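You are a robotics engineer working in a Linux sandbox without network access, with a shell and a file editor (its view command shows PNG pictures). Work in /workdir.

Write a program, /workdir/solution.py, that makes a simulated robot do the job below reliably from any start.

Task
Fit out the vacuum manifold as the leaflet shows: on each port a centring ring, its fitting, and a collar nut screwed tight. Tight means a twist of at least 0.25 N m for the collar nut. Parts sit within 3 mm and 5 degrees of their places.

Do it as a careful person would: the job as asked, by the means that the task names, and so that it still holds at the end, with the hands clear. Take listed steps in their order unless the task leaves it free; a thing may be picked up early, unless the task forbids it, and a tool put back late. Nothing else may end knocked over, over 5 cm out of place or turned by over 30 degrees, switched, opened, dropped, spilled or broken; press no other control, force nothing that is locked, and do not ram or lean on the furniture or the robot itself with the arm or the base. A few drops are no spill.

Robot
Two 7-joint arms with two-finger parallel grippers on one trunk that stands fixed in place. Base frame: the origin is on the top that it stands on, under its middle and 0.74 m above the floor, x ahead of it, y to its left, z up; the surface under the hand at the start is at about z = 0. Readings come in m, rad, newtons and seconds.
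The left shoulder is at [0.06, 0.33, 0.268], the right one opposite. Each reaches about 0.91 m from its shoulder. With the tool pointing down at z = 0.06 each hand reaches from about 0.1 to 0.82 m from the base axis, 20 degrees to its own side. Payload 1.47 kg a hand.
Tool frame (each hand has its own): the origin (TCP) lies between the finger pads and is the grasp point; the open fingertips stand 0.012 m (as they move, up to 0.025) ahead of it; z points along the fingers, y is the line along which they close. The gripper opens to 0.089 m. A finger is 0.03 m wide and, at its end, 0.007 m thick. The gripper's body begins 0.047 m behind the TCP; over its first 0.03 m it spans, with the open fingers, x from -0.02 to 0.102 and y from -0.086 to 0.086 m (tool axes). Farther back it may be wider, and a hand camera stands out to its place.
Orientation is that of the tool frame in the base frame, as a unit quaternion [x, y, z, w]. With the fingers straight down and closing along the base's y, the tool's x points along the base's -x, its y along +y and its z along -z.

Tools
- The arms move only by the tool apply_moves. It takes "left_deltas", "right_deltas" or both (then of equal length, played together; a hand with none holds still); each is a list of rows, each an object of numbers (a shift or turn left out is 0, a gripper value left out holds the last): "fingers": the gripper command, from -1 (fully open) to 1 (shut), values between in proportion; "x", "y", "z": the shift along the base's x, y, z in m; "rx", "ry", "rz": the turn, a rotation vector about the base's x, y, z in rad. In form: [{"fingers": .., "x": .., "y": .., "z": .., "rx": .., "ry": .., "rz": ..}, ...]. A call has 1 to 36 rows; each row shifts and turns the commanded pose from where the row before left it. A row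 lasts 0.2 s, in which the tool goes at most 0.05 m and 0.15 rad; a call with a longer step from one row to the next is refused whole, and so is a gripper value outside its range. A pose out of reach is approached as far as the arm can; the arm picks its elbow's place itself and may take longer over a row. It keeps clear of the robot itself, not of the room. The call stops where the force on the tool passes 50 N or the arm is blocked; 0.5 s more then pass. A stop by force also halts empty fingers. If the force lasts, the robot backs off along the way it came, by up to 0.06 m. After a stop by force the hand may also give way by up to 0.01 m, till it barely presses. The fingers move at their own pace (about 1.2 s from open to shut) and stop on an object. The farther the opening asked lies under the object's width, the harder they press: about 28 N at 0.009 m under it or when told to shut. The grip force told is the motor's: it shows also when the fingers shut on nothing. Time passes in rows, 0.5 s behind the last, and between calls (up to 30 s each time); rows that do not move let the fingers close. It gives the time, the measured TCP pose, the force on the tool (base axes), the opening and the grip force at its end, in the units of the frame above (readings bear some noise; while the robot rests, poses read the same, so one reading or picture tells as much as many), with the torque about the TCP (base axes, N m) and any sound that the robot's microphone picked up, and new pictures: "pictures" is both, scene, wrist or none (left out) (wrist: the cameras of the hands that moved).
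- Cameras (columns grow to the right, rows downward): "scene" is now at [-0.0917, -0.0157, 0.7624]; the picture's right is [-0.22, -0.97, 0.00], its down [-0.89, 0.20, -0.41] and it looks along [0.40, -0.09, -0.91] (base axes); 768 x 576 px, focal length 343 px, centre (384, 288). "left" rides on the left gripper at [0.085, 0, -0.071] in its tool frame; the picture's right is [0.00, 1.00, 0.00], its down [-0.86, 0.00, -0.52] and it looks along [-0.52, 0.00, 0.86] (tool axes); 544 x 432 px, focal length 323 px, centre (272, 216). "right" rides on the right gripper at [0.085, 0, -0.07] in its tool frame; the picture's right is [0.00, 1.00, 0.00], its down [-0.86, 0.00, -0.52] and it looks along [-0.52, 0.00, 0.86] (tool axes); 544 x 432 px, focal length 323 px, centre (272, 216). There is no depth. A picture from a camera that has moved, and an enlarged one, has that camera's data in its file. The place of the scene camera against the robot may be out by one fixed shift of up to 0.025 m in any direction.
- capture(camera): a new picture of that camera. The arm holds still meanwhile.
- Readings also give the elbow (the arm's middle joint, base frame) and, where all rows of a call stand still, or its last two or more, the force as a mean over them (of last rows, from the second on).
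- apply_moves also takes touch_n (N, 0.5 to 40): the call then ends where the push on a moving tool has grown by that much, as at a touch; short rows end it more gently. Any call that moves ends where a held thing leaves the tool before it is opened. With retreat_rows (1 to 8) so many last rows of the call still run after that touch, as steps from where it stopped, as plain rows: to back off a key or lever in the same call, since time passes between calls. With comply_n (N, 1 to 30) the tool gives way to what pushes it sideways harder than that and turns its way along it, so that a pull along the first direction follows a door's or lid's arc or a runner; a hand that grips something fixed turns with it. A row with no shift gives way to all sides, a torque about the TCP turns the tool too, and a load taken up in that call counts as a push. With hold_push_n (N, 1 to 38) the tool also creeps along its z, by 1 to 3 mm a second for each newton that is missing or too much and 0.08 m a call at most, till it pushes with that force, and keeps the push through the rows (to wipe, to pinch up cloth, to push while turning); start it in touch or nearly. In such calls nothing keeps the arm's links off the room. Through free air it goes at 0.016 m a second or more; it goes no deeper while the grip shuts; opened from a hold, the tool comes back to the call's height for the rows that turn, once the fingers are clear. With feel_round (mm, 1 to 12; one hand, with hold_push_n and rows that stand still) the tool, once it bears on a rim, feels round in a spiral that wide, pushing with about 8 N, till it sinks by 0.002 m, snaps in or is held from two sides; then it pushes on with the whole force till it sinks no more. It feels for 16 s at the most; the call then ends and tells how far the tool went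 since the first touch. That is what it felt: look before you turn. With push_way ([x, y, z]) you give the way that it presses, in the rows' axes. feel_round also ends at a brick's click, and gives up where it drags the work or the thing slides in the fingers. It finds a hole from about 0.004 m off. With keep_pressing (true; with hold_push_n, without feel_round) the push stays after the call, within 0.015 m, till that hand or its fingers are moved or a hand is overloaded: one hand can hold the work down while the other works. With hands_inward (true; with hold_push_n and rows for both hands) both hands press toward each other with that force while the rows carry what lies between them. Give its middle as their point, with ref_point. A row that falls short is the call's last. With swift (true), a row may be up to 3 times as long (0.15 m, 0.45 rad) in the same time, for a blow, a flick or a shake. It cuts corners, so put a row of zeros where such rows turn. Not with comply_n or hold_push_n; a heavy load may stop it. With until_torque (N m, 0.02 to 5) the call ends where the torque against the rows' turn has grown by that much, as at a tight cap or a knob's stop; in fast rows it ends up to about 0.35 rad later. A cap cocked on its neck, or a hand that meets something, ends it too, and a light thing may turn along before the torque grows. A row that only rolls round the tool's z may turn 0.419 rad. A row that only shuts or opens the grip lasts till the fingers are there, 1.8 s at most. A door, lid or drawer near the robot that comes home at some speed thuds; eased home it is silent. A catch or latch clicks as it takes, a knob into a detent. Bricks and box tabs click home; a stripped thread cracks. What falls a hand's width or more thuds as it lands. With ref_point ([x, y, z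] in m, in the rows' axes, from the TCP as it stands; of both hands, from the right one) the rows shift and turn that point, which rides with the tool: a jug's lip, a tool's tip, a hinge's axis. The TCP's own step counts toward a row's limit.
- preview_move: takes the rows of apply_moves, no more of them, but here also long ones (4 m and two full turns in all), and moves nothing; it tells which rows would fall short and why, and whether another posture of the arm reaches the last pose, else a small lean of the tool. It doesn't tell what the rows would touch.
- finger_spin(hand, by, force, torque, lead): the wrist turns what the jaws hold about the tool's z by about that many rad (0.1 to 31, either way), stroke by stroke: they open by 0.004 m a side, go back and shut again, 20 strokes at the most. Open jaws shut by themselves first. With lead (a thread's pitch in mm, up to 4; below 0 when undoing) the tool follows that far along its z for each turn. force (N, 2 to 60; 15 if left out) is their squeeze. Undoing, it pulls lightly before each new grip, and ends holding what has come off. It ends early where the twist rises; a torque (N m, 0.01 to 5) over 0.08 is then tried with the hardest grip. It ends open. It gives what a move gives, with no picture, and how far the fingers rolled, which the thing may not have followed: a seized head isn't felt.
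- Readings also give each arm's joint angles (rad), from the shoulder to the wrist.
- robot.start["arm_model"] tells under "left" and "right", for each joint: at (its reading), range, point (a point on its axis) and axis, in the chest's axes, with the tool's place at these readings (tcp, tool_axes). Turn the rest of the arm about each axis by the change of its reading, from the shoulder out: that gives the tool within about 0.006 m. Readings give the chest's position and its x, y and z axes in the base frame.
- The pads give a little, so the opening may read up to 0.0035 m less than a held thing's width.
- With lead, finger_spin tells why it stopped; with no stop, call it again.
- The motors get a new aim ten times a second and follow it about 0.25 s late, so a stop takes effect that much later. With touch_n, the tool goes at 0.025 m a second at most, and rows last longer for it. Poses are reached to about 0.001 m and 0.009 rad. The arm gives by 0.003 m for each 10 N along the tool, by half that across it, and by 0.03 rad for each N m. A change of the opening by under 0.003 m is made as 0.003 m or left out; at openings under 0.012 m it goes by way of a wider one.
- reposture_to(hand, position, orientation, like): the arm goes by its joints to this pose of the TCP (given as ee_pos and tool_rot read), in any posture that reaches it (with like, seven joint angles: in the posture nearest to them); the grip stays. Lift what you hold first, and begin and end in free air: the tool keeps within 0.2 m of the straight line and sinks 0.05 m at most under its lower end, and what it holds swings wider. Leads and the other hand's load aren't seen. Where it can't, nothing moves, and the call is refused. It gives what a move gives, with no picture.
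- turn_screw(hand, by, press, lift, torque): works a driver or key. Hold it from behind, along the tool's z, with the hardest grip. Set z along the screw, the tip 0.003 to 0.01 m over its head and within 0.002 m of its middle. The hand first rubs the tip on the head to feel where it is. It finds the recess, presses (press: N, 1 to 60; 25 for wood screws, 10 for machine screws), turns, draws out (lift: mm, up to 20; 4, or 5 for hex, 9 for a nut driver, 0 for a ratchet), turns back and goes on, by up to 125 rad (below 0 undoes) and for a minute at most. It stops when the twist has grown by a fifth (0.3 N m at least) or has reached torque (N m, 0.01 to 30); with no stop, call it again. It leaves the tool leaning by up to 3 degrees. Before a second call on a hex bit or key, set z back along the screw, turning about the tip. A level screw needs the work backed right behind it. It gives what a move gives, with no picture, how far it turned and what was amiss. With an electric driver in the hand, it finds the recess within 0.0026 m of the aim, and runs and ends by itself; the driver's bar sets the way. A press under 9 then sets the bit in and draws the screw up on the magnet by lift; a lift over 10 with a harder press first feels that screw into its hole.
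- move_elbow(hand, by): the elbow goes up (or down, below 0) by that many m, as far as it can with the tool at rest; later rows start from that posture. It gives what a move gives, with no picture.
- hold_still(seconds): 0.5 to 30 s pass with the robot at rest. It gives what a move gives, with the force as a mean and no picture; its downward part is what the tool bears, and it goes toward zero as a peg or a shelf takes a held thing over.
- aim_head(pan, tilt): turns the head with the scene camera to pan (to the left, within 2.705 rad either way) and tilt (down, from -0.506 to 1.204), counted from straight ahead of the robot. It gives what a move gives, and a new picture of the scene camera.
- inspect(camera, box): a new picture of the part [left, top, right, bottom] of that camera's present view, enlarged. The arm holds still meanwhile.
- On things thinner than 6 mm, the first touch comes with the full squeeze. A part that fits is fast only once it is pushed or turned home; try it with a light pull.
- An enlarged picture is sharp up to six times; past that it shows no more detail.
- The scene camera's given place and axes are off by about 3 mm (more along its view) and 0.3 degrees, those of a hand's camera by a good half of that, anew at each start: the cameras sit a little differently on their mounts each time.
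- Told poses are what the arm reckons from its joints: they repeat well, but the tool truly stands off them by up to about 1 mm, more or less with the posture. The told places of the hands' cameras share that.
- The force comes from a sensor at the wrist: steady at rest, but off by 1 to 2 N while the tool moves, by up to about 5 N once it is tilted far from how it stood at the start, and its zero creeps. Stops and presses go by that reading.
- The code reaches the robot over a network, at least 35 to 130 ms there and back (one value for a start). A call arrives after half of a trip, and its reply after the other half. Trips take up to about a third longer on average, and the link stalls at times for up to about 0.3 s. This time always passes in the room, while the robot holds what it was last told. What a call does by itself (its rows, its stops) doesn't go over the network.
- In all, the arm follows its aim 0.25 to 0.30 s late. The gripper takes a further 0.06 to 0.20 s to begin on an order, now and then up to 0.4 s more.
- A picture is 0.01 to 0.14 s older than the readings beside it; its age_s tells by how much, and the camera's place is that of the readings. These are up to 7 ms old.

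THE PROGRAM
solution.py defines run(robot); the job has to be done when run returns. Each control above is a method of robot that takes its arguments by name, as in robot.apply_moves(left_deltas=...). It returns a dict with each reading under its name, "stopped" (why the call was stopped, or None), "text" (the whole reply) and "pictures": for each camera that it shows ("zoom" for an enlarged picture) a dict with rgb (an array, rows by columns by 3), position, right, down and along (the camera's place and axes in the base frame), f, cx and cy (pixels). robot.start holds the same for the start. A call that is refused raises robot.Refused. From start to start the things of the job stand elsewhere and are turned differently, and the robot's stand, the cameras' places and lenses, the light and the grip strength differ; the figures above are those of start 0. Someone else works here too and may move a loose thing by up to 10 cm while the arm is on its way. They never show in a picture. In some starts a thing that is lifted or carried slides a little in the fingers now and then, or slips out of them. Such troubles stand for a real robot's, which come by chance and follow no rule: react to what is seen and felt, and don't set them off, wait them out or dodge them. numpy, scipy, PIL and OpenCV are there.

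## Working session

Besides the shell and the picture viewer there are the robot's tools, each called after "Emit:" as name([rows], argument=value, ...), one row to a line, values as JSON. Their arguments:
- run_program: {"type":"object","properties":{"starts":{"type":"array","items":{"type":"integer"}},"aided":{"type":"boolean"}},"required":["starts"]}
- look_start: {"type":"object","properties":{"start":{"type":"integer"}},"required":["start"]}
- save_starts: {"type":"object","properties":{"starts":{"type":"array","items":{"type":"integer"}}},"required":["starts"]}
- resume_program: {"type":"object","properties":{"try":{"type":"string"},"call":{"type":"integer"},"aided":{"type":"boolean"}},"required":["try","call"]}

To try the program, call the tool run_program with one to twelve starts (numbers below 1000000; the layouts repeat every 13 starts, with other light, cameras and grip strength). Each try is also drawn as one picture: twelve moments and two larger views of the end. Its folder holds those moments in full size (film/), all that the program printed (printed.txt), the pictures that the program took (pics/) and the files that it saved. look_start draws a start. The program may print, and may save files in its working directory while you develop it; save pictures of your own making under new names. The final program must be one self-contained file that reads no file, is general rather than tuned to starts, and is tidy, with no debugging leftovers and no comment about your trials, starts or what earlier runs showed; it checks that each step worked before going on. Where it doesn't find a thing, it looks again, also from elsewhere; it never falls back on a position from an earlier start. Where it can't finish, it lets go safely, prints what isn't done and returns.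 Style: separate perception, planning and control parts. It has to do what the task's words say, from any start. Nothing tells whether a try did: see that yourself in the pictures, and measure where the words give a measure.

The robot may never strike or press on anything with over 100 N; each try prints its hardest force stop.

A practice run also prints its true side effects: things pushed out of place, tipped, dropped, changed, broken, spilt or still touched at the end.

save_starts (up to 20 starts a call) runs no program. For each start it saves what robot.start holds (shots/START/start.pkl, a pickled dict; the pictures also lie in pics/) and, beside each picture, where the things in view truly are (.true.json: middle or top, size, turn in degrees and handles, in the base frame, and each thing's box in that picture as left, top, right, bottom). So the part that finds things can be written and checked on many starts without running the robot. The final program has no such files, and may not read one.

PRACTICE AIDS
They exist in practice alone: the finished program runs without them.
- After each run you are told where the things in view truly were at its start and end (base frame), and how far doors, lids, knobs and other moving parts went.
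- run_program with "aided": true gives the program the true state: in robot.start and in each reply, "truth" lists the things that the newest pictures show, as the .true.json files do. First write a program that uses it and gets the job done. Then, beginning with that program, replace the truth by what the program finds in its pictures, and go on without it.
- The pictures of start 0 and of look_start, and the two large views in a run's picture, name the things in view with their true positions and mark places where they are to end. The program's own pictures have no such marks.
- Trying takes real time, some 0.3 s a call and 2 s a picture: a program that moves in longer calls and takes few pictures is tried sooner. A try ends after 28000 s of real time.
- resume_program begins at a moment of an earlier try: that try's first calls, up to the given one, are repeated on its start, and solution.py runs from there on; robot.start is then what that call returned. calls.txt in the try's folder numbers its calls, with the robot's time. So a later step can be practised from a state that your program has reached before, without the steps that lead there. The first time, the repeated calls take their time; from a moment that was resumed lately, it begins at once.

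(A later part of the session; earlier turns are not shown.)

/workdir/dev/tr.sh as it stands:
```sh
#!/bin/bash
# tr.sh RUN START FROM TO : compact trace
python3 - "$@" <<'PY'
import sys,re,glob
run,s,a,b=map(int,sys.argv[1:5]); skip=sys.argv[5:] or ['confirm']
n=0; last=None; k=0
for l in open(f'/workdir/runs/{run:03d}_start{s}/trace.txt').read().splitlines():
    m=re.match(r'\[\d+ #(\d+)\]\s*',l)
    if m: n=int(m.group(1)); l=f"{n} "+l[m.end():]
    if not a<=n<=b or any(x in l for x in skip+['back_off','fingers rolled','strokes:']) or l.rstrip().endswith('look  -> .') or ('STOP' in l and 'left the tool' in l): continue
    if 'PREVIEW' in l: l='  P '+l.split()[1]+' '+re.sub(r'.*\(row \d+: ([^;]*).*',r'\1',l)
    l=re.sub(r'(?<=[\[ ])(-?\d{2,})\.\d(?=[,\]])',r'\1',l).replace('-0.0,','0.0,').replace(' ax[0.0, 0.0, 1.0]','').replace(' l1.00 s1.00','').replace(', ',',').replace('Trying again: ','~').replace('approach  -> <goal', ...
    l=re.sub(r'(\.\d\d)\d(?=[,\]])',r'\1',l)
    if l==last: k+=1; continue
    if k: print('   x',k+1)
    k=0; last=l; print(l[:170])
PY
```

Emit:
run_program(starts=[102,29,31,32,33,34], aided=true)

```text
start 102: the program ran to its end; ended at 1083 s after 508 calls; force stops 0; side effects: none; picture: runs/027_start102/film.png
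truly, at the start (base frame, m): centring ring middle [0.399, -0.063, 0.007], turned -87.0 degrees; vent plug middle [0.166, 0.112, 0.024], turned 148.0 degrees; centring ring middle [0.392, 0.019, 0.007], turned 65.0 degrees; vacuum sensor middle [0.191, 0.183, 0.026], turned 127.0 degrees; centring ring middle [0.47, 0.171, 0.007], turned 52.0 degrees; hose nozzle middle [0.153, -0.039, 0.024], turned 149.0 degrees; collar nut middle [0.212, -0.32, 0.013], turned 175.0 degrees; collar nut middle [0.365, -0.298, 0.013], turned -16.0 degrees; collar nut middle [0.342, -0.161, 0.013], turned -153.0 degrees; leaflet middle [0.579, -0.106, 0.133], turned -91.0 degrees; scrap tray middle [0.29, 0.287, 0.018], turned -90.0 degrees; stirrer gland middle [0.262, -0.469, 0.077], turned -90.0 degrees; stem thermometer middle [0.2, -0.469, 0.049], turned -90.0 degrees; hand nut middle [0.26, 0.426, 0.084], turned -90.0 degrees; leaflet middle [0.539, 0.472, 0.133], turned -90.0 degrees; paddle stirrer middle [0.475, -0.565, 0.09], turned -90.0 degrees
truly, at the end (base frame, m): vent plug middle [0.26, -0.018, 0.106], turned 148.0 degrees; vacuum sensor middle [0.26, -0.108, 0.108], turned 96.0 degrees; hose nozzle middle [0.261, -0.198, 0.106], turned 111.0 degrees; collar nut middle [0.26, -0.198, 0.08], turned -154.0 degrees; collar nut middle [0.26, -0.018, 0.08], turned -3.0 degrees; collar nut middle [0.26, -0.108, 0.08], turned 152.0 degrees; hand nut middle [0.26, 0.518, 0.084], turned -90.0 degrees; stirrer gland middle [0.262, -0.469, 0.077], turned -90.0 degrees; stem thermometer middle [0.2, -0.469, 0.049], turned -90.0 degrees; pump cover middle [0.26, 0.472, 0.077], turned -90.0 degrees; hand nut middle [0.26, 0.426, 0.084], turned -90.0 degrees; bearing plate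 middle [0.26, 0.472, 0.061], turned -90.0 degrees; wear plate middle [0.26, 0.472, 0.052], turned -90.0 degrees; thermometer pocket middle [0.138, -0.469, 0.05], turned -90.0 degrees; glass kettle middle [0.303, -0.725, 0.07], turned -90.0 degrees; gland cap middle [0.3, -0.58, 0.007], turned -90.0 degrees
~X ring.
~the hand met something on its way down.
~the hand met something on its way down.
~the left wrist leant on something, up to 8 N.
~the hand met something on its way down.
~the fingers did not get hold of the centring ri
~X nut.
~X nut.
The manifold is fitted out.
sim 1083.2 real 1320 cpu 104 calls 508 pics 134

start 29: the program ran to its end; ended at 809 s after 342 calls; force stops 0; side effects: none; picture: runs/027_start29/film.png
truly, at the start (base frame, m): centring ring middle [0.372, -0.077, 0.007], turned 23.0 degrees; vent plug middle [0.172, -0.062, 0.024], turned -84.0 degrees; centring ring middle [0.451, 0.202, 0.007], turned 164.0 degrees; vacuum sensor middle [0.135, 0.168, 0.026], turned -121.0 degrees; centring ring middle [0.156, -0.164, 0.007], turned 140.0 degrees; hose nozzle middle [0.226, 0.068, 0.024], turned -5.0 degrees; collar nut middle [0.337, 0.097, 0.013], turned 81.0 degrees; collar nut middle [0.36, -0.25, 0.013], turned 128.0 degrees; collar nut middle [0.377, -0.165, 0.013], turned -161.0 degrees; leaflet middle [0.588, -0.131, 0.133], turned -87.0 degrees; stirrer gland middle [0.262, -0.469, 0.077], turned -90.0 degrees; scrap tray middle [0.29, 0.287, 0.018], turned -90.0 degrees; stem thermometer middle [0.2, -0.469, 0.049], turned -90.0 degrees; hand nut middle [0.26, 0.426, 0.084], turned -90.0 degrees; paddle stirrer middle [0.475, -0.565, 0.09], turned -90.0 degrees
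truly, at the end (base frame, m): vent plug middle [0.26, -0.017, 0.106], turned -75.0 degrees; vacuum sensor middle [0.26, -0.108, 0.108], turned -154.0 degrees; hose nozzle middle [0.261, -0.198, 0.106], turned 7.0 degrees; collar nut middle [0.26, -0.108, 0.08], turned -3.0 degrees; collar nut middle [0.26, -0.018, 0.08], turned 141.0 degrees; collar nut middle [0.26, -0.198, 0.08], turned -174.0 degrees; hand nut middle [0.26, 0.518, 0.084], turned -90.0 degrees; stirrer gland middle [0.262, -0.469, 0.077], turned -90.0 degrees; stem thermometer middle [0.2, -0.469, 0.049], turned -90.0 degrees; pump cover middle [0.26, 0.472, 0.077], turned -90.0 degrees; hand nut middle [0.26, 0.426, 0.084], turned -90.0 degrees; bearing plate middle [0.26, 0.472, 0.061], turned -90.0 degrees; wear plate middle [0.26, 0.472, 0.052], turned -90.0 degrees; thermometer pocket middle [0.138, -0.469, 0.05], turned -90.0 degrees; glass kettle middle [0.303, -0.725, 0.07], turned -90.0 degrees; gland cap middle [0.3, -0.58, 0.007], turned -90.0 degrees
~X nozzle.
The manifold is fitted out.
sim 808.7 real 1082 cpu 58 calls 342 pics 76

start 31: the program ran to its end; ended at 1299 s after 655 calls; force stops 0; side effects: none; picture: runs/027_start31/film.png
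truly, at the start (base frame, m): centring ring middle [0.188, 0.211, 0.007], turned -29.0 degrees; vent plug middle [0.27, 0.141, 0.024], turned 60.0 degrees; centring ring middle [0.096, -0.056, 0.007], turned 180.0 degrees; vacuum sensor middle [0.355, -0.04, 0.026], turned -50.0 degrees; centring ring middle [0.158, -0.001, 0.007], turned 144.0 degrees; hose nozzle middle [0.362, 0.158, 0.024], turned 67.0 degrees; collar nut middle [0.157, -0.258, 0.013], turned -28.0 degrees; collar nut middle [0.402, -0.295, 0.013], turned -176.0 degrees; collar nut middle [0.371, -0.113, 0.013], turned -18.0 degrees; stirrer gland middle [0.262, -0.469, 0.077], turned -90.0 degrees; leaflet middle [0.587, -0.087, 0.133], turned -95.0 degrees; stem thermometer middle [0.2, -0.469, 0.049], turned -90.0 degrees; paddle stirrer middle [0.475, -0.565, 0.09], turned -90.0 degrees; gland cap middle [0.3, -0.58, 0.007], turned -90.0 degrees
truly, at the end (base frame, m): vent plug middle [0.26, -0.018, 0.106], turned 91.0 degrees; vacuum sensor middle [0.26, -0.108, 0.108], turned -88.0 degrees; hose nozzle middle [0.26, -0.198, 0.106], turned 48.0 degrees; collar nut middle [0.26, -0.108, 0.08], turned -39.0 degrees; collar nut middle [0.26, -0.198, 0.08], turned 123.0 degrees; collar nut middle [0.26, -0.018, 0.08], turned -51.0 degrees; hand nut middle [0.26, 0.518, 0.084], turned -90.0 degrees; stirrer gland middle [0.262, -0.469, 0.077], turned -90.0 degrees; stem thermometer middle [0.2, -0.469, 0.049], turned -90.0 degrees; pump cover middle [0.26, 0.472, 0.077], turned -90.0 degrees; hand nut middle [0.26, 0.426, 0.084], turned -90.0 degrees; bearing plate middle [0.26, 0.472, 0.061], turned -90.0 degrees; wear plate middle [0.26, 0.472, 0.052], turned -90.0 degrees; thermometer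 pocket middle [0.138, -0.469, 0.05], turned -90.0 degrees; glass kettle middle [0.303, -0.725, 0.07], turned -90.0 degrees; gland cap middle [0.3, -0.58, 0.007], turned -90.0 degrees
~X plug.
~5 (right hand): the held thing left the tool; t
~16 (right hand): the held thing left the tool; 
~X plug.
~X plug.
~X nut.
~the hand met something on its way down.
~the left arm fell short of its goal.
~the collar nut is no longer where it was.
The manifold is fitted out.
sim 1299.4 real 1619 cpu 158 calls 655 pics 150

start 32: the program ran to its end; ended at 380 s after 232 calls; force stops 0; side effects: none; picture: runs/027_start32/film.png
truly, at the start (base frame, m): centring ring middle [0.06, -0.08, 0.007], turned 71.0 degrees; vent plug middle [0.35, 0.132, 0.024], turned -2.0 degrees; centring ring middle [0.265, 0.029, 0.007], turned -91.0 degrees; vacuum sensor middle [0.313, -0.046, 0.026], turned 47.0 degrees; centring ring middle [0.095, 0.119, 0.007], turned -166.0 degrees; hose nozzle middle [0.079, -0.157, 0.024], turned -97.0 degrees; collar nut middle [0.326, -0.343, 0.013], turned 173.0 degrees; collar nut middle [0.243, -0.364, 0.013], turned 75.0 degrees; collar nut middle [0.362, -0.182, 0.013], turned -43.0 degrees; leaflet middle [0.535, -0.194, 0.133], turned -93.0 degrees; paddle stirrer middle [0.425, -0.615, 0.09], turned -90.0 degrees; leaflet middle [0.574, -0.775, 0.133], turned -90.0 degrees; glass kettle middle [0.253, -0.775, 0.07], turned -90.0 degrees; scrap tray middle [0.24, 0.237, 0.018], turned -90.0 degrees
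truly, at the end (base frame, m): centring ring middle [0.217, -0.015, 0.013], turned 159.0 degrees; vent plug middle [0.35, 0.132, 0.024], turned -2.0 degrees; centring ring middle [0.21, -0.068, 0.079], turned -111.0 degrees; vacuum sensor middle [0.315, -0.041, 0.026], turned 62.0 degrees; centring ring middle [0.209, -0.158, 0.079], turned 147.0 degrees; hose nozzle middle [0.079, -0.157, 0.024], turned -97.0 degrees; collar nut middle [0.326, -0.343, 0.013], turned 173.0 degrees; collar nut middle [0.243, -0.364, 0.013], turned 75.0 degrees; collar nut middle [0.362, -0.182, 0.013], turned -43.0 degrees; stirrer gland middle [0.212, -0.519, 0.077], turned -90.0 degrees; hand nut middle [0.21, 0.468, 0.084], turned -90.0 degrees; stem thermometer middle [0.15, -0.519, 0.049], turned -90.0 degrees; pump cover middle [0.21, 0.422, 0.077], turned -90.0 degrees; thermometer pocket middle [0.088, -0.519, 0.05], turned -90.0 degrees; hand nut middle [0.21, 0.376, 0.084], turned -90.0 degrees; paddle stirrer middle [0.425, -0.615, 0.09], turned -90.0 degrees
~the centring ring is no longer where it was.
~X ring.
~X ring.
Stopped: no hand can get at the centring ring.
Not done: the centring ring on HOSE, the vent pl
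sim 379.8 real 462 cpu 81 calls 232 pics 77

start 33: the program ran to its end; ended at 656 s after 353 calls; force stops 0; side effects: none; picture: runs/027_start33/film.png
truly, at the start (base frame, m): centring ring middle [0.35, -0.035, 0.007], turned -161.0 degrees; vent plug middle [0.363, -0.218, 0.024], turned -19.0 degrees; centring ring middle [0.359, 0.029, 0.007], turned 57.0 degrees; vacuum sensor middle [0.211, 0.076, 0.026], turned -31.0 degrees; centring ring middle [0.026, 0.097, 0.007], turned -108.0 degrees; hose nozzle middle [0.266, 0.18, 0.024], turned -34.0 degrees; collar nut middle [0.155, -0.128, 0.013], turned 26.0 degrees; collar nut middle [0.328, -0.302, 0.013], turned -35.0 degrees; collar nut middle [0.499, -0.359, 0.013], turned 167.0 degrees; leaflet middle [0.529, -0.09, 0.133], turned -94.0 degrees; stirrer gland middle [0.262, -0.469, 0.077], turned -90.0 degrees; stem thermometer middle [0.2, -0.469, 0.049], turned -90.0 degrees; paddle stirrer middle [0.475, -0.565, 0.09], turned -90.0 degrees; scrap tray middle [0.29, 0.287, 0.018], turned -90.0 degrees
truly, at the end (base frame, m): vent plug middle [0.261, -0.017, 0.106], turned -11.0 degrees; centring ring middle [0.261, -0.108, 0.079], turned -95.0 degrees; vacuum sensor middle [0.064, -0.04, 0.016], turned -171.0 degrees; centring ring middle [0.26, -0.198, 0.079], turned -164.0 degrees; hose nozzle middle [0.102, -0.111, 0.013], turned 39.0 degrees; collar nut middle [0.26, -0.018, 0.08], turned 35.0 degrees; collar nut middle [0.423, 0.045, 0.013], turned -124.0 degrees; collar nut middle [0.499, -0.359, 0.013], turned 167.0 degrees; hand nut middle [0.26, 0.518, 0.084], turned -90.0 degrees; stirrer gland middle [0.262, -0.469, 0.077], turned -90.0 degrees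; stem thermometer middle [0.2, -0.469, 0.049], turned -90.0 degrees; pump cover middle [0.26, 0.472, 0.077], turned -90.0 degrees; hand nut middle [0.26, 0.426, 0.084], turned -90.0 degrees; bearing plate middle [0.26, 0.472, 0.061], turned -90.0 degrees; wear plate middle [0.26, 0.472, 0.052], turned -90.0 degrees; thermometer pocket middle [0.138, -0.469, 0.05], turned -90.0 degrees
~X nut.
~the centring ring has swung round between the f
Stopped: no hand can get at the vacuum sensor.
Not done: the vacuum sensor on GAUGE, the hose n
sim 656.1 real 811 cpu 90 calls 353 pics 91

start 34: the program ran to its end; ended at 619 s after 425 calls; force stops 0; side effects: manifold seal2 on the floor; picture: runs/027_start34/film.png
truly, at the start (base frame, m): centring ring middle [0.347, -0.041, 0.007], turned 88.0 degrees; vent plug middle [0.443, 0.181, 0.024], turned 10.0 degrees; centring ring middle [0.403, -0.047, 0.007], turned 3.0 degrees; vacuum sensor middle [0.347, 0.046, 0.026], turned -8.0 degrees; centring ring middle [0.289, 0.182, 0.007], turned 11.0 degrees; hose nozzle middle [0.145, -0.093, 0.024], turned -59.0 degrees; collar nut middle [0.4, -0.15, 0.013], turned 120.0 degrees; collar nut middle [0.144, -0.188, 0.013], turned 71.0 degrees; collar nut middle [0.323, -0.334, 0.013], turned -71.0 degrees; leaflet middle [0.56, -0.173, 0.133], turned -91.0 degrees; stirrer gland middle [0.262, -0.469, 0.077], turned -90.0 degrees; stem thermometer middle [0.2, -0.469, 0.049], turned -90.0 degrees; paddle stirrer middle [0.475, -0.565, 0.09], turned -90.0 degrees; scrap tray middle [0.29, 0.287, 0.018], turned -90.0 degrees
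truly, at the end (base frame, m): vent plug middle [0.26, -0.018, 0.106], turned 51.0 degrees; centring ring middle [0.26, -0.108, 0.079], turned -45.0 degrees; vacuum sensor middle [0.261, -0.108, 0.108], turned -44.0 degrees; centring ring middle [0.686, 1.589, -0.733], turned -151.0 degrees; hose nozzle middle [0.156, -0.237, 0.013], turned -175.0 degrees; collar nut middle [0.143, -0.188, 0.013], turned 71.0 degrees; collar nut middle [0.323, -0.334, 0.013], turned -71.0 degrees; hand nut middle [0.26, 0.518, 0.084], turned -90.0 degrees; stirrer gland middle [0.262, -0.469, 0.077], turned -90.0 degrees; stem thermometer middle [0.2, -0.469, 0.049], turned -90.0 degrees; pump cover middle [0.26, 0.472, 0.077], turned -90.0 degrees; bearing plate middle [0.26, 0.472, 0.061], turned -90.0 degrees; wear plate middle [0.26, 0.472, 0.052], turned -90.0 degrees; thermometer pocket middle [0.138, -0.469, 0.05], turned -90.0 degrees; glass kettle middle [0.303, -0.725, 0.07], turned -90.0 degrees; gland cap middle [0.3, -0.58, 0.007], turned -90.0 degrees
~the centring ring is no longer where it was.
~4 (left hand): the held thing left the tool; th
~X ring.
~the hand met something on its way.
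~X plug.
~X sensor.
Stopped: no hand can get at the centring ring.
Not done: the centring ring on HOSE, the hose no
sim 618.7 real 809 cpu 127 calls 425 pics 112
```

```bash
cd /workdir; grep -h INJECT runs/027_*/trace.txt | cut -c1-90; echo; bash dev/tr.sh 27 33 30 353 confirm find_held line_up "go left" "go right" PREVIEW calibrate | cut -c1-150
```

```text
[208 #120]    INJECT 15/41 <ring [352.1, -15.2, 205.3] ax[-0.001, -0.002, 1.0] l1.00 s1.00
[574 #342]    INJECT 7/28 <nut [357.5, -182.9, 73.9] ax[-0.001, -0.006, 1.0] l1.00 s1.00>
[780 #424]    INJECT 1/18 <nut [361.9, -182.0, 74.5] ax[-0.006, 0.009, 1.0] l1.00 s1.00>
[320 #208]    INJECT 1/21 <nozzle [227.2, 67.7, 135.8] ax[-0.007, -0.001, 1.0] l1.00 s1.00
[258 #154]    INJECT 3/14 <plug [271.8, 76.7, 94.8] ax[0.002, -0.003, 1.0] l1.00 s1.00>
[376 #241]    INJECT 3/8 <plug [223.7, 125.9, 79.4] ax[-0.983, 0.179, -0.034] l1.00 s1.00>
[415 #269]    INJECT 3/9 <plug [189.6, 101.8, 79.8] ax[-0.977, 0.211, -0.045] l1.00 s1.00>
[701 #400]    INJECT 20/24 <nut [260.1, -108.3, 184.6] ax[-0.002, 0.003, 1.0] l1.00 s1.00>
[208 #117]    INJECT 15/19 <ring [209.8, -159.8, 126.4] ax[-0.003, -0.001, 1.0] l1.00 s1.0
[357 #212]    INJECT 14/20 <ring [249.4, 70.3, 66.9] ax[0.006, -0.012, 1.0] l1.00 s1.00>
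[518 #259]    INJECT 15/20 <nut [259.5, -107.6, 184.0] ax[-0.0, 0.004, 1.0] l1.00 s1.00>
[156 #96]    INJECT 10/13 <ring [261.0, -19.6, 126.2] ax[0.001, -0.006, 1.0] l1.00 s1.00>
[387 #231]    INJECT 2/21 <plug [399.7, 138.2, 45.0] ax[-0.001, -0.003, 1.0] l1.00 s1.00>
[435 #266]    INJECT 13/17 <sensor [261.6, -109.8, 135.5] ax[-0.008, -0.005, 1.0] l1.00 s1

30 > study_ports left
36 go left [259,-108,200] st[-1.14,0.48,0.2,0.0,0.0,2.1] c0.00> 
40 go left [259,-108,270] st[-1.14,0.48,0.27,0.0,0.0,0.7] c0.00> 
43 go left [259,-108,170] st[-1.14,0.48,0.17,0.0,0.0,-0.7] c0.00> 
46 go left [259,-108,230] st[-1.14,0.48,0.23,0.0,0.0,-1.7] c0.40> 
47 > pick_up [<ring [359,30,0.0] l0.86 s0.99>,<ring [351,-32,0.0] l0.85 s0.96>,<ring [23,97,-0.0] l0.87 s0.98>]
49 go left [351,-32,27] st[-0.89,0.47,0.03,0.0,0.0,-1.55] c0.05> 
55 grip left <ring [349,-35,0.0] l0.85 s0.96> -> True tcp[349,-34,28] F[0.3,0.0,1.0] op0.0332 sq2.8 held<ring [349,-35,-0.0] ax[-0.00,0.00,1.0]>
56 > put_on 0
59 go left [260,-18,100] st[-1.05,0.4,0.1,0.0,0.0,-1.22] c0.00> 
64 lower_onto <port [259,-18,60] l0.97 s0.93> -> True tcp[260,-18,101] F[0.2,-0.1,0.0] op0.0328 sq2.7 held<ring [260,-18,73] ax[0.00,0.0,1.0]>
67 uppermost 0 -> <ring [260,-17,71] ax[-0.00,-0.00,1.0] l0.94 s0.97> home[259,-18]
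67 > pick_up [<ring [359,30,0.0] l0.86 s0.99>,<ring [23,97,-0.0] l0.87 s0.98>]
73 go left [359,30,27] st[-0.79,0.42,0.03,0.0,0.0,-1.48] c0.04> 
74 look  -> . -ring
79 grip left <ring [358,28,0.0] l0.86 s0.99> -> True tcp[358,28,28] F[0.1,-0.2,0.7] op0.0328 sq2.3 held<ring [358,28,0.0] ax[0.00,-0.00,1.0]>
80 > put_on 1
82 go left [260,-108,100] st[-1.14,0.48,0.1,0.0,0.0,-1.48] c0.00> 
85 lower_onto <port [259,-108,60] l0.97 s0.93> -> True tcp[259,-107,101] F[-0.3,0.2,-0.2] op0.0328 sq2.1 held<ring [259,-108,72] ax[0.00,0.0,1.0]>
88 uppermost 1 -> <ring [260,-107,71] ax[-0.00,-0.00,1.0] l0.97 s0.99> home[259,-108]
88 > pick_up [<ring [23,97,-0.0] l0.87 s0.98>]
94 go right [23,97,27] st[1.66,0.43,0.03,0.0,0.0,-0.78] c0.31> 
95 look  -> . -ring
103 grip right <ring [24,96,-0.0] l0.87 s0.98> -> True tcp[24,96,28] F[0.1,-0.5,0.7] op0.0324 sq3.4 held<ring [24,96,0.0] ax[0.00,-0.00,1.0]>
104 > put_on 2
106 go right [260,-198,100] st[0.58,0.24,0.1,0.0,0.0,-0.76] c0.00> 
113 lower_onto <port [259,-198,60] l0.96 s0.95> -> True tcp[260,-198,102] F[-1.3,0.1,1.1] op0.0324 sq3.3 held<ring [259,-198,73] ax[0.0,0.00,1.0]>
116 uppermost 2 -> <ring [259,-198,71] ax[0.00,0.00,1.0] l0.97 s0.97> home[259,-198]
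116 > pick_up [<plug [363,-218,0.0] l0.98 s0.89>]
123 go left [367,-216,48] st[-1.06,0.63,0.05,0.25,-0.04,-1.73] c1.32>  cpu3.3
124 look  -> . -ring
129 grip left <plug [361,-218,0.0] l0.98 s0.89> -> True tcp[365,-216,48] F[0.1,0.1,0.2] op0.0256 sq27.6 held<plug [361,-218,-0.0] ax[-0.00,0.00,1.0]>
130 > set_down 
133 go left [364,-207,48] st[-1.06,0.62,0.05,0.24,0.0,-1.56] c-0.63> 
135 > lose <plug [359,-210,-0.1] ax[0.00,-0.00,1.0]>
138 look  -> . +<plug [360,-210,0.0]> -plug
138 > pick_up [<plug [360,-210,0.0]>]
140 go left [361,-209,47] st[-1.06,0.62,0.05,0.1,-0.02,-1.73] c0.42> 
146 grip left <plug [359,-210,0.0]> -> True tcp[361,-209,47] F[-0.1,-0.2,0.2] op0.0256 sq28.1 held<plug [359,-210,-0.0] ax[0.0,0.00,1.0]>
147 > put_on 0
149 go left [261,-17,129] st[-1.05,0.4,0.13,0.1,-0.02,-1.75] c0.00> 
164 lower_onto <ring [259,-17,72] l0.90 s0.93> -> True tcp[261,-17,130] F[0.0,0.1,-1.0] op0.0256 sq28.3 held<plug [259,-17,83] ax[-0.00,-0.00,1.0]>
167 uppermost 0 -> <plug [260,-17,82] ax[-0.00,-0.00,1.0] l0.97 s0.99> home[259,-18]
167 > pick_up [<sensor [210,79,0.0] l0.94 s0.92>]
169 go left [210,79,46] st[-1.03,0.29,0.05,0.0,0.0,-1.76] c0.04> 
170 look  -> . -plug
175 grip left <sensor [209,75,0.0] l0.94 s0.92> -> True tcp[208,75,46] F[-0.2,-0.4,0.5] op0.0268 sq28.0 held<sensor [209,75,-0.0] ax[-0.00,0.00,1.0]>
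176 > put_on 1
178 go left [259,-108,128] st[-1.14,0.48,0.13,0.0,0.0,-1.82] c0.00> 
188 lower_onto <ring [259,-107,72] l0.93 s0.92> -> True tcp[258,-108,129] F[-0.1,0.1,-0.8] op0.0268 sq27.6 held<sensor [259,-107,82] ax[0.00,-0.00,1.0
191 uppermost 1 -> <sensor [260,-107,81] ax[-0.00,-0.00,1.0] l0.87 s0.95> home[259,-108]
191 > pick_up [<nozzle [264,181,0.0] l0.86 s0.85>]
194 go left [264,182,45] st[-0.62,0.25,0.05,0.08,0.06,2.19] c0.47>  cpu2.0
195 look  -> . -sensor
200 grip left <nozzle [264,180,0.0] l0.86 s0.85> -> True tcp[264,181,44] F[0.2,-0.1,0.6] op0.0156 sq27.9 held<nozzle [264,180,0.0]>
201 > put_on 2
204 go left [260,-196,126] st[-1.21,0.56,0.13,0.09,0.05,2.08] c0.00> 
211 lower_onto <ring [260,-198,72] l0.86 s0.89> -> True tcp[262,-196,127] F[-0.5,0.3,-0.6] op0.0156 sq28.3 held<nozzle [260,-198,82] ax[0.00,0.00,1.0]
214 uppermost 2 -> <nozzle [260,-197,82] ax[0.0,0.00,1.0] l1.00 s0.89> home[259,-198]
214 > pick_up [<nut [327,-301,0.0] l0.96 s0.80>,<nut [498,-358,0.0] l0.96 s0.90>,<nut [152,-127,0.0] l0.94 s0.77>]
216 go left [152,-127,29] st[-1.37,0.47,0.03,0.0,0.0,2.07] c0.04> 
217 look  -> . -nozzle
222 grip left <nut [154,-127,0.0] l0.94 s0.77> -> True tcp[155,-127,29] F[0.3,0.2,0.4] op0.0496 sq27.1 held<nut [154,-127,0.0] ax[0.00,-0.00,1.0]>
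223 > put_on 0
225 go left [260,-17,96] st[-1.05,0.4,0.1,0.0,0.0,2.1] c0.00> 
236 lower_onto <plug [260,-17,82] l0.86 s0.85> -> True tcp[260,-17,102] F[-0.2,-0.9,-3.1] op0.0492 sq27.8 held<nut [259,-16,73] ax[0.00,0.0,1.0]>
239 uppermost 0 -> <nut [259,-18,72] ax[0.00,0.00,1.0] l0.71 s0.90> home[259,-18]
239 > turn_nut 0 <nut [259,-18,72] ax[0.00,0.00,1.0] l0.71 s0.90> 1
241 go left [259,-18,101] st[-1.05,0.4,0.1,0.0,0.0,2.1] c0.00> 
243 STOP finger_spin the twist at the wrist rose to the torque asked for
243 spin left 25.0000 0.4500 -> True tcp[260,-18,94] F[-0.2,0.2,0.1] op0.0744 sq0.1
245 uppermost 0 -> <nut [259,-17,67] ax[0.0,-0.00,1.0] l0.76 s0.88> home[259,-18]
245 > pick_up [<nut [327,-301,0.0] l0.96 s0.80>,<nut [498,-358,0.0] l0.96 s0.90>]
250 go right [327,-301,29] st[0.11,0.27,0.03,0.0,0.0,-0.8] c0.24> 
251 look  -> . -nut
256 grip right <nut [326,-301,0.0] l0.96 s0.80> -> True tcp[326,-301,29] F[0.0,0.0,0.4] op0.0496 sq27.4 held<nut [326,-301,0.0] ax[-0.00,-0.00,1.0]>
257 > put_on 1
259 heard: thud,thud
259 INJECT 15/20 <nut [259,-107,184] ax[0.0,0.00,1.0]>
~X nut.
263 > lose <nut [259,-107,183] ax[0.0,0.00,1.0]>
266 look  -> . +<ring [135,-131,0.0] l0.93 s0.98> -nut
267 uppermost 1 -> <port [258,-108,57] ax[-0.00,0.00,1.0] l0.97 s0.96> home[259,-108]
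270 go right [259,-198,210] st[0.58,0.24,0.21,0.0,0.0,-0.32] c0.00> 
271 uppermost 2 -> <port [258,-198,57] ax[-0.00,0.00,1.0] l0.98 s0.89> home[259,-198]
273 go right [357,-126,330] st[0.6,0.36,0.33,0.0,0.0,0.0] c0.00> 
286 look  -> . +<sensor [64,-13,19] ax[0.00,-0.99,-0.13] l0.86 s0.86> +<ring [414,-245,5.2] ax[-0.43,0.11,0.89] l0.86 s0.95> +<ring [136,-130,0.0] l0.
286 > pick_up [<ring [414,-245,5.2] ax[-0.43,0.11,0.89] l0.86 s0.95>,<ring [136,-130,0.0] l0.94 s0.96>]
288 go right [136,-130,27] st[1.21,0.21,0.03,0.0,0.0,-1.55] c0.08> 
294 grip right <ring [135,-132,0.0] l0.94 s0.96> -> True tcp[136,-132,28] F[0.4,-0.5,0.5] op0.0328 sq2.4 held<ring [135,-132,0.0] ax[-0.00,-0.00,1.0]>
295 > put_on 1
298 go right [260,-108,100] st[0.84,0.3,0.1,0.0,0.0,-1.53] c0.00> 
301 lower_onto <port [259,-108,60] l0.96 s0.95> -> True tcp[260,-108,101] F[-0.4,-0.6,0.2] op0.0328 sq2.3 held<ring [259,-108,73] ax[0.0,0.00,1.0]>
304 uppermost 1 -> <ring [259,-108,71] ax[0.00,0.00,1.0] l0.80 s0.98> home[259,-108]
304 > pick_up [<ring [414,-245,5.2] ax[-0.43,0.11,0.89] l0.86 s0.95>]
307 go right [408,-244,33] st[0.24,0.36,0.03,-0.24,-0.44,-0.5] c1.12> 
310 look  -> . -ring cpu3.2
315 grip right <ring [414,-245,4.5] ax[-0.38,0.09,0.92] l0.86 s0.95> -> True tcp[407,-243,33] F[0.1,0.4,0.6] op0.0328 sq2.3 held<ring [415,-244,4.5] a
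316 > put_on 2
319 go right [261,-201,101] st[0.57,0.24,0.1,-0.1,0.0,-1.61] c0.00> 
~the centring ring has swung round between the fingers.
323 look  -> . -ring cpu2.2
323 > set_down 
325 go right [329,-330,32] st[0.0,0.27,0.03,-0.3,0.0,-1.57] c-0.75> 
327 > lose <ring [329,-330,0.2] ax[0.00,-0.00,1.0]>
331 look  -> . +<ring [329,-330,0.0]>
333 go right [259,-198,210] st[0.58,0.24,0.21,0.0,0.0,-1.57] c0.00> 
334 uppermost 2 -> <port [259,-197,57] ax[0.00,0.00,1.0] l0.97 s0.96> home[259,-198]
334 > pick_up [<ring [329,-330,0.0]>]
336 go right [329,-330,27] st[0.0,0.27,0.03,0.0,0.0,-1.57] c0.05> 
342 grip right <ring [329,-331,0.0]> -> True tcp[329,-331,27] F[0.8,-0.8,0.9] op0.0328 sq2.8 held<ring [329,-331,0.0]>
343 > put_on 2
345 go right [259,-198,99] st[0.58,0.24,0.1,0.0,0.0,-1.63] c0.00> 
348 lower_onto <port [259,-198,60] l0.93 s0.88> -> True tcp[259,-198,100] F[-0.1,-0.2,0.5] op0.0324 sq2.8 held<ring [259,-198,72] ax[-0.00,0.00,1.0]>
351 uppermost 2 -> <ring [259,-197,71] ax[0.00,0.00,1.0] l0.83 s0.99> home[259,-198]
351 > pick_up [<sensor [64,-13,19] ax[0.00,-0.99,-0.13] l0.86 s0.86>]
Stopped: no hand can get at the vacuum sensor.
351 > finish 
Not done: the vacuum sensor on GAUGE,the hose nozzle on HOSE,the collar nut on GAUGE,the collar nut on HOSE.
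sim 656.1 real 811 cpu 90 calls 353 pics 91
```

```bash
cd /workdir && bash dev/tr.sh 27 34 95 240 confirm find_held line_up "approach" PREVIEW calibrate | cut -c1-150
```

```text
96 INJECT 10/13 <ring [261,-19,126] ax[0.00,-0.00,1.0]>
~X ring.
100 > lose <ring [261,-19,126] ax[0.00,-0.00,1.0]>
105 look  -> . +<ring [128,-48,0.0] l0.98 s0.99> -ring cpu3.5
106 uppermost 0 -> <port [260,-18,58] ax[0.00,-0.00,1.0] l0.97 s0.93> home[261,-19]
109 uppermost 1 -> <port [260,-109,57] ax[-0.00,-0.00,1.0] l0.97 s0.91> home[261,-109]
112 uppermost 2 -> <port [259,-198,57] ax[-0.00,-0.00,1.0] l0.98 s0.87> home[260,-199]
112 > pick_up [<ring [402,-46,0.0] l0.97 s0.93>,<ring [287,172,0.0] l0.82 s0.91>,<ring [128,-48,0.0] l0.98 s0.99>]
121 grip right <ring [128,-48,0.0] l0.98 s0.99> -> True tcp[128,-48,28] F[-0.3,-0.3,0.6] op0.0319 sq3.2 held<ring [128,-48,0.0] ax[0.00,0.00,1.0]>
122 > put_on 0
128 lower_onto <port [260,-18,60] l1.00 s0.85> -> True tcp[260,-18,101] F[-0.6,-0.2,-0.3] op0.0319 sq2.6 held<ring [260,-18,72] ax[-0.00,-0.00,1.0]>
131 uppermost 0 -> <ring [260,-18,71] ax[0.0,0.00,1.0] l0.94 s0.92> home[261,-19]
131 > pick_up [<ring [402,-46,0.0] l0.97 s0.93>,<ring [287,172,0.0] l0.82 s0.91>]
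134 look  -> . -ring
139 grip right <ring [402,-47,0.0] l0.97 s0.93> -> True tcp[404,-48,29] F[-0.6,-0.8,0.8] op0.0319 sq3.1 held<ring [402,-47,0.0] ax[0.0,0.00,1.0]>
140 > set_down 
146 > lose <ring [529,120,0.0] ax[-0.00,-0.00,1.0]>
149 look  -> . +<ring [529,120,0.0]> -ring
149 > pick_up [<ring [287,172,0.0] l0.82 s0.91>,<ring [529,120,0.0]>]
~the hand met something on its way.
155 look  -> . +<nut [381,-157,0.0] l0.80 s0.82> -nut
155 > pick_up [<ring [287,172,0.0] l0.82 s0.91>,<ring [529,120,0.0]>]
169 grip left <ring [531,121,0.0]> -> True tcp[530,121,28] F[-0.5,0.2,1.1] op0.0329 sq2.7 held<ring [531,121,-0.0] ax[0.00,-0.00,1.0]>
170 > put_on 1
179 lower_onto <port [261,-108,60] l0.97 s0.91> -> True tcp[260,-108,101] F[1.8,1.8,0.5] op0.0329 sq2.6 held<ring [261,-108,73] ax[-0.00,0.0,1.0]>
182 uppermost 1 -> <ring [260,-109,70] ax[0.00,0.00,1.0] l0.97 s0.96> home[261,-109]
182 > pick_up [<ring [287,172,0.0] l0.82 s0.91>]
185 look  -> . -ring
190 grip left <ring [289,179,0.0] l0.82 s0.91> -> True tcp[289,183,30] F[-0.6,1.0,0.4] op0.0324 sq2.4 held<ring [289,179,-0.0]>
191 > set_down 
196 > lose <ring [290,140,-0.3] ax[-0.00,0.0,1.0]>
199 look  -> . +<ring [290,140,0.0]> -ring
199 > pick_up [<ring [290,140,0.0]>]
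210 grip right <ring [289,142,0.0]> -> True tcp[289,142,27] F[-0.6,-0.4,0.9] op0.0329 sq2.7 held<ring [289,142,-0.0] ax[0.00,0.00,1.0]>
211 > put_on 2
217 lower_onto <port [260,-198,60] l0.91 s0.89> -> True tcp[260,-198,100] F[-0.4,-0.3,0.8] op0.0329 sq2.6 held<ring [260,-198,72] ax[-0.00,-0.00,1.0]>
220 uppermost 2 -> <ring [260,-198,71] ax[0.00,0.00,1.0] l0.90 s0.98> home[260,-199]
220 > pick_up [<plug [445,181,-0.0] l0.94 s0.90>]
223 look  -> . -ring
228 grip right <plug [442,180,-0.0] l0.94 s0.90> -> True tcp[442,181,46] F[-0.5,-0.5,0.4] op0.0257 sq27.7 held<plug [442,180,0.0] ax[0.00,0.00,1.0]>
229 > put_on 0
231 INJECT 2/21 <plug [399,138,45] ax[-0.00,-0.00,1.0]>
~X plug.
235 > lose <plug [399,138,45] ax[-0.00,-0.00,1.0]>
237 look  -> . +<plug [420,164,-0.0] l0.93 s0.92> -plug
237 > pick_up [<plug [420,164,-0.0] l0.93 s0.92>]
```

```bash
cd /workdir && bash dev/tr.sh 27 34 131 191 confirm find_held line_up uppermost lower_onto | grep -v "^1[67]" | cut -c1-130; echo; bash dev/tr.sh 27 102 95 225 confirm find_held line_up uppermost lower_onto | cut -c1-130; cat dev/drops.py
```

```text
131 > pick_up [<ring [402,-46,0.0] l0.97 s0.93>,<ring [287,172,0.0] l0.82 s0.91>]
133 go right [404,-48,29] st[0.68,0.45,0.03,-0.23,-0.09,1.93] c1.04>  cpu4.6
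134 look  -> . -ring
139 grip right <ring [402,-47,0.0] l0.97 s0.93> -> True tcp[404,-48,29] F[-0.6,-0.8,0.8] op0.0319 sq3.1 held<ring [402,-47,0.0] ax
140 > set_down 
144 go right [531,118,29] st[0.76,0.65,0.03,-0.25,-0.03,1.68] c-0.68> 
146 > lose <ring [529,120,0.0] ax[-0.00,-0.00,1.0]>
149 look  -> . +<ring [529,120,0.0]> -ring
149 > pick_up [<ring [287,172,0.0] l0.82 s0.91>,<ring [529,120,0.0]>]
  P right the arm is stretched
~the hand met something on its way.
155 look  -> . +<nut [381,-157,0.0] l0.80 s0.82> -nut
155 > pick_up [<ring [287,172,0.0] l0.82 s0.91>,<ring [529,120,0.0]>]
182 > pick_up [<ring [287,172,0.0] l0.82 s0.91>]
184 go left [287,175,29] st[-0.6,0.28,0.03,0.21,0.14,-0.97] c1.06>  cpu3.3
185 look  -> . -ring
190 grip left <ring [289,179,0.0] l0.82 s0.91> -> True tcp[289,183,30] F[-0.6,1.0,0.4] op0.0324 sq2.4 held<ring [289,179,-0.0]>
191 > set_down 

102 > pick_up [<ring [469,171,0.0] l0.87 s0.96>]
  P right the arm is stretched
111 go right [469,171,27] st[0.89,0.65,0.03,0.0,0.0,1.38] c0.32> 
112 look  -> . -ring
117 grip right <ring [469,171,0.0] l0.87 s0.96> -> True tcp[469,170,27] F[-0.1,0.3,0.4] op0.0328 sq2.5 held<ring [469,171,0.0]>
118 > put_on 2
120 heard: thud
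120 INJECT 15/41 <ring [352,-15,205] ax[-0.00,-0.00,1.0]>
~X ring.
124 > lose <ring [352,-15,205] ax[-0.00,0.00,1.0]>
126 look  -> . -ring cpu2.2
128 go right [260,-17,210] st[1.0,0.37,0.21,0.0,0.0,1.37] c0.00> 
131 go right [260,-107,210] st[0.84,0.3,0.21,0.0,0.0,1.38] c0.00> 
134 go right [260,-197,210] st[0.58,0.24,0.21,0.0,0.0,1.38] c0.00> 
137 go right [190,5.5,330] st[1.2,0.36,0.33,0.0,0.0,1.1] c0.04> 
142 look  -> .  cpu3.8
144 go right [339,22,330] st[0.9,0.45,0.33,0.0,0.0,2.2] c0.08> 
150 look  -> .  cpu4.8
152 go right [431,-75,330] st[0.6,0.45,0.33,0.0,0.0,2.2] c0.26> 
156 go right [339,22,330] st[0.9,0.45,0.33,0.0,0.0,0.0] c0.28> 
159 look  -> .  cpu3.3
161 go right [490,-197,330] st[0.3,0.45,0.33,0.0,0.0,-1.1] c0.46> 
165 look  -> .  cpu3.0
167 go right [223,89,330] st[1.2,0.45,0.33,0.0,0.0,-2.2] c0.44> 
171 look  -> . +<ring [352,224,10] ax[0.72,0.29,0.62] l0.89 s0.87> cpu3.7
171 > pick_up [<ring [352,224,10] ax[0.72,0.29,0.62] l0.89 s0.87>]
  P right the arm is stretched
175 go right [356,225,35] st[1.08,0.63,0.04,0.08,0.1,-0.69] c1.87> 
~the hand met something on its way down.
181 > pick_up [<ring [351,224,10] ax[0.72,0.29,0.62] l0.89 s0.87>]
185 go right [357,226,35] st[1.08,0.63,0.04,0.0,0.0,2.44] c1.42> 
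~the hand met something on its way down.
190 > pick_up [<ring [346,220,11] ax[0.79,0.15,0.58] l0.89 s0.87>]
197 go left [360,223,35] st[-0.34,0.32,0.04,-0.38,0.64,0.54] c2.13> 
~the left wrist leant on something,up to 8 N.
203 > pick_up [<ring [354,221,12] ax[0.80,0.24,0.54] l0.89 s0.87>]
207 go left [363,223,37] st[-0.34,0.32,0.04,-0.29,0.4,-2.51] c2.01> 
~the hand met something on its way down.
213 > pick_up [<ring [359,225,12] ax[-0.83,-0.23,0.49] l0.89 s0.87>]
216 go left [354,223,39] st[-0.35,0.31,0.04,0.15,-0.2,0.62] c1.92> 
exec(open('/workdir/dev/lg.py').read())
for d in sorted(sum((glob.glob(f'/workdir/runs/{int(r):03d}_start*') for r in sys.argv[1:]),[])):
    run,s=d.split('/')[-1].split('_start'); txt=open((glob.glob(d+'/trace.txt')+[d+'/printed.txt'])[0]).read()
    inj=[n for n,l in lines(txt,'INJECT')]; grips=lines(txt,'   grip ')
    for n,l in lines(txt,'left the tool'):
        if n in inj or n-1 in inj or n-2 in inj: continue
        g=[x for x in grips if x[0]<=n]; lo=[x for x in lines(txt,'> lose') if n<=x[0]<n+5]
        if not g or not lo: continue
        p0=parts_in(g[-1][1])[0]; p=parts_in(lo[0][1])[0]
        got=[q for x in lines(txt,'+<'+p.shape.name.split()[-1]) if x[0]>n for q in parts_in(x[1]) if q.shape is p.shape][:1]
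        print(run,s,n,p.shape.name.split()[-1],'tilt0 %.1f'%p0.tilt,'fell %.0f'%(p.hull[:,2].min()*1000),*[f"-> {norm(level(q.middle-p.middle))*1000:.0f} mm tilt {q.tilt:.1f}" for q in got])
```

```bash
cd /workdir && sed -i "s/'fell %.0f'%(p.hull\[:,2\].min()\*1000),/'fell %.0f'%(p.hull[:,2].min()*1000),'at',np.round(p.middle[:2]*1000),'from',np.round(p0.middle[:2]*1000),/" dev/drops.py && python3 dev/drops.py $(seq 8 25) 27 2>&1 | tail -50
```

```text
011 11 135 sensor tilt0 0.0 fell 46 at [192. 183.] from [192. 183.] -> 12 mm tilt 0.0
011 12 85 ring tilt0 0.0 fell 126 at [ 292. -188.] from [130. -60.] -> 138 mm tilt 0.0
011 5 228 nut tilt0 0.0 fell 61 at [ 372. -113.] from [ 372. -112.] -> 10 mm tilt 0.0
011 6 399 ring tilt0 0.0 fell 64 at [173.  95.] from [174.  95.] -> 43 mm tilt 0.0
011 6 687 ring tilt0 1.8 fell 60 at [190.  90.] from [156.  91.] -> 283 mm tilt 0.5
011 8 226 nut tilt0 0.0 fell 60 at [ 330. -329.] from [ 330. -330.] -> 76 mm tilt 3.1
011 8 266 nut tilt0 1.6 fell 51 at [ 344. -367.] from [ 345. -368.] -> 73 mm tilt 1.6
011 9 208 ring tilt0 0.0 fell 126 at [294. -57.] from [370.  80.] -> 48 mm tilt 1.8
011 9 305 sensor tilt0 0.0 fell 175 at [364.  63.] from [428. 207.] -> 56 mm tilt 0.0
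012 12 69 ring tilt0 0.0 fell 125 at [ 432. -198.] from [ 442. -124.] -> 90 mm tilt 0.0
012 12 241 nut tilt0 0.0 fell 59 at [  85. -571.] from [  85. -571.] -> 9 mm tilt 0.0
012 18 157 sensor tilt0 0.0 fell 45 at [356. -40.] from [356. -40.] -> 10 mm tilt 0.0
012 18 188 nozzle tilt0 0.0 fell 176 at [363.  65.] from [363. 158.] -> 252 mm tilt 1.8
012 6 307 nut tilt0 0.0 fell 60 at [ 327. -343.] from [ 327. -343.] -> 9 mm tilt 0.0
012 6 319 nut tilt0 0.0 fell 60 at [ 318. -341.] from [ 318. -341.] -> 17 mm tilt 0.0
015 19 97 ring tilt0 0.0 fell 65 at [ 60. -80.] from [ 60. -80.] -> 15 mm tilt 0.0
015 19 225 nozzle tilt0 0.0 fell 48 at [  79. -157.] from [  79. -157.] -> 1 mm tilt 0.0
015 20 178 nut tilt0 0.0 fell 180 at [ 339. -228.] from [ 328. -302.] -> 99 mm tilt 0.0
015 20 304 nut tilt0 0.0 fell 61 at [ 330. -330.] from [ 330. -330.] -> 16 mm tilt 0.0
015 28 112 plug tilt0 0.0 fell 46 at [ 358. -201.] from [ 358. -201.] -> 58 mm tilt 1.7
015 28 251 sensor tilt0 0.0 fell 135 at [ 303. -113.] from [377. 121.] -> 124 mm tilt 1.7
015 29 174 plug tilt0 0.0 fell 45 at [173. -62.] from [173. -61.] -> 270 mm tilt 1.7
023 20 159 nozzle tilt0 0.0 fell 48 at [265. 180.] from [266. 179.] -> 14 mm tilt 0.0
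023 20 188 nut tilt0 0.0 fell 60 at [ 327. -303.] from [ 328. -302.] -> 8 mm tilt 0.0
023 21 142 sensor tilt0 0.0 fell 45 at [348.  46.] from [347.  45.] -> 5 mm tilt 0.0
023 27 116 plug tilt0 0.0 fell 44 at [ 361. -170.] from [ 361. -170.] -> 4 mm tilt 0.0
023 27 171 nozzle tilt0 0.0 fell 49 at [ 136. -488.] from [ 136. -488.] -> 2 mm tilt 0.0
023 28 80 ring tilt0 0.0 fell 126 at [ 218. -108.] from [159. -16.] -> 63 mm tilt 0.0
023 29 280 ring tilt0 0.0 fell 32 at [ 156. -164.] from [ 156. -164.] -> 1 mm tilt 0.0
023 29 466 nut tilt0 0.0 fell 184 at [313.  13.] from [337.  98.] -> 101 mm tilt 0.0
023 29 515 nut tilt0 0.0 fell 179 at [362.  31.] from [370.  98.] -> 68 mm tilt 0.0
025 29 158 plug tilt0 0.0 fell 136 at [223. -39.] from [172. -61.]
025 32 65 ring tilt0 0.0 fell 63 at [264.  27.] from [264.  27.] -> 12 mm tilt 0.0
027 31 185 plug tilt0 1.7 fell 65 at [112. -16.] from [81.  2.] -> 30 mm tilt 1.7
027 31 212 plug tilt0 1.7 fell 52 at [198.  76.] from [87. -0.] -> 108 mm tilt 1.7
027 34 72 ring tilt0 0.0 fell 62 at [403.  31.] from [403.  32.] -> 12 mm tilt 0.0
```

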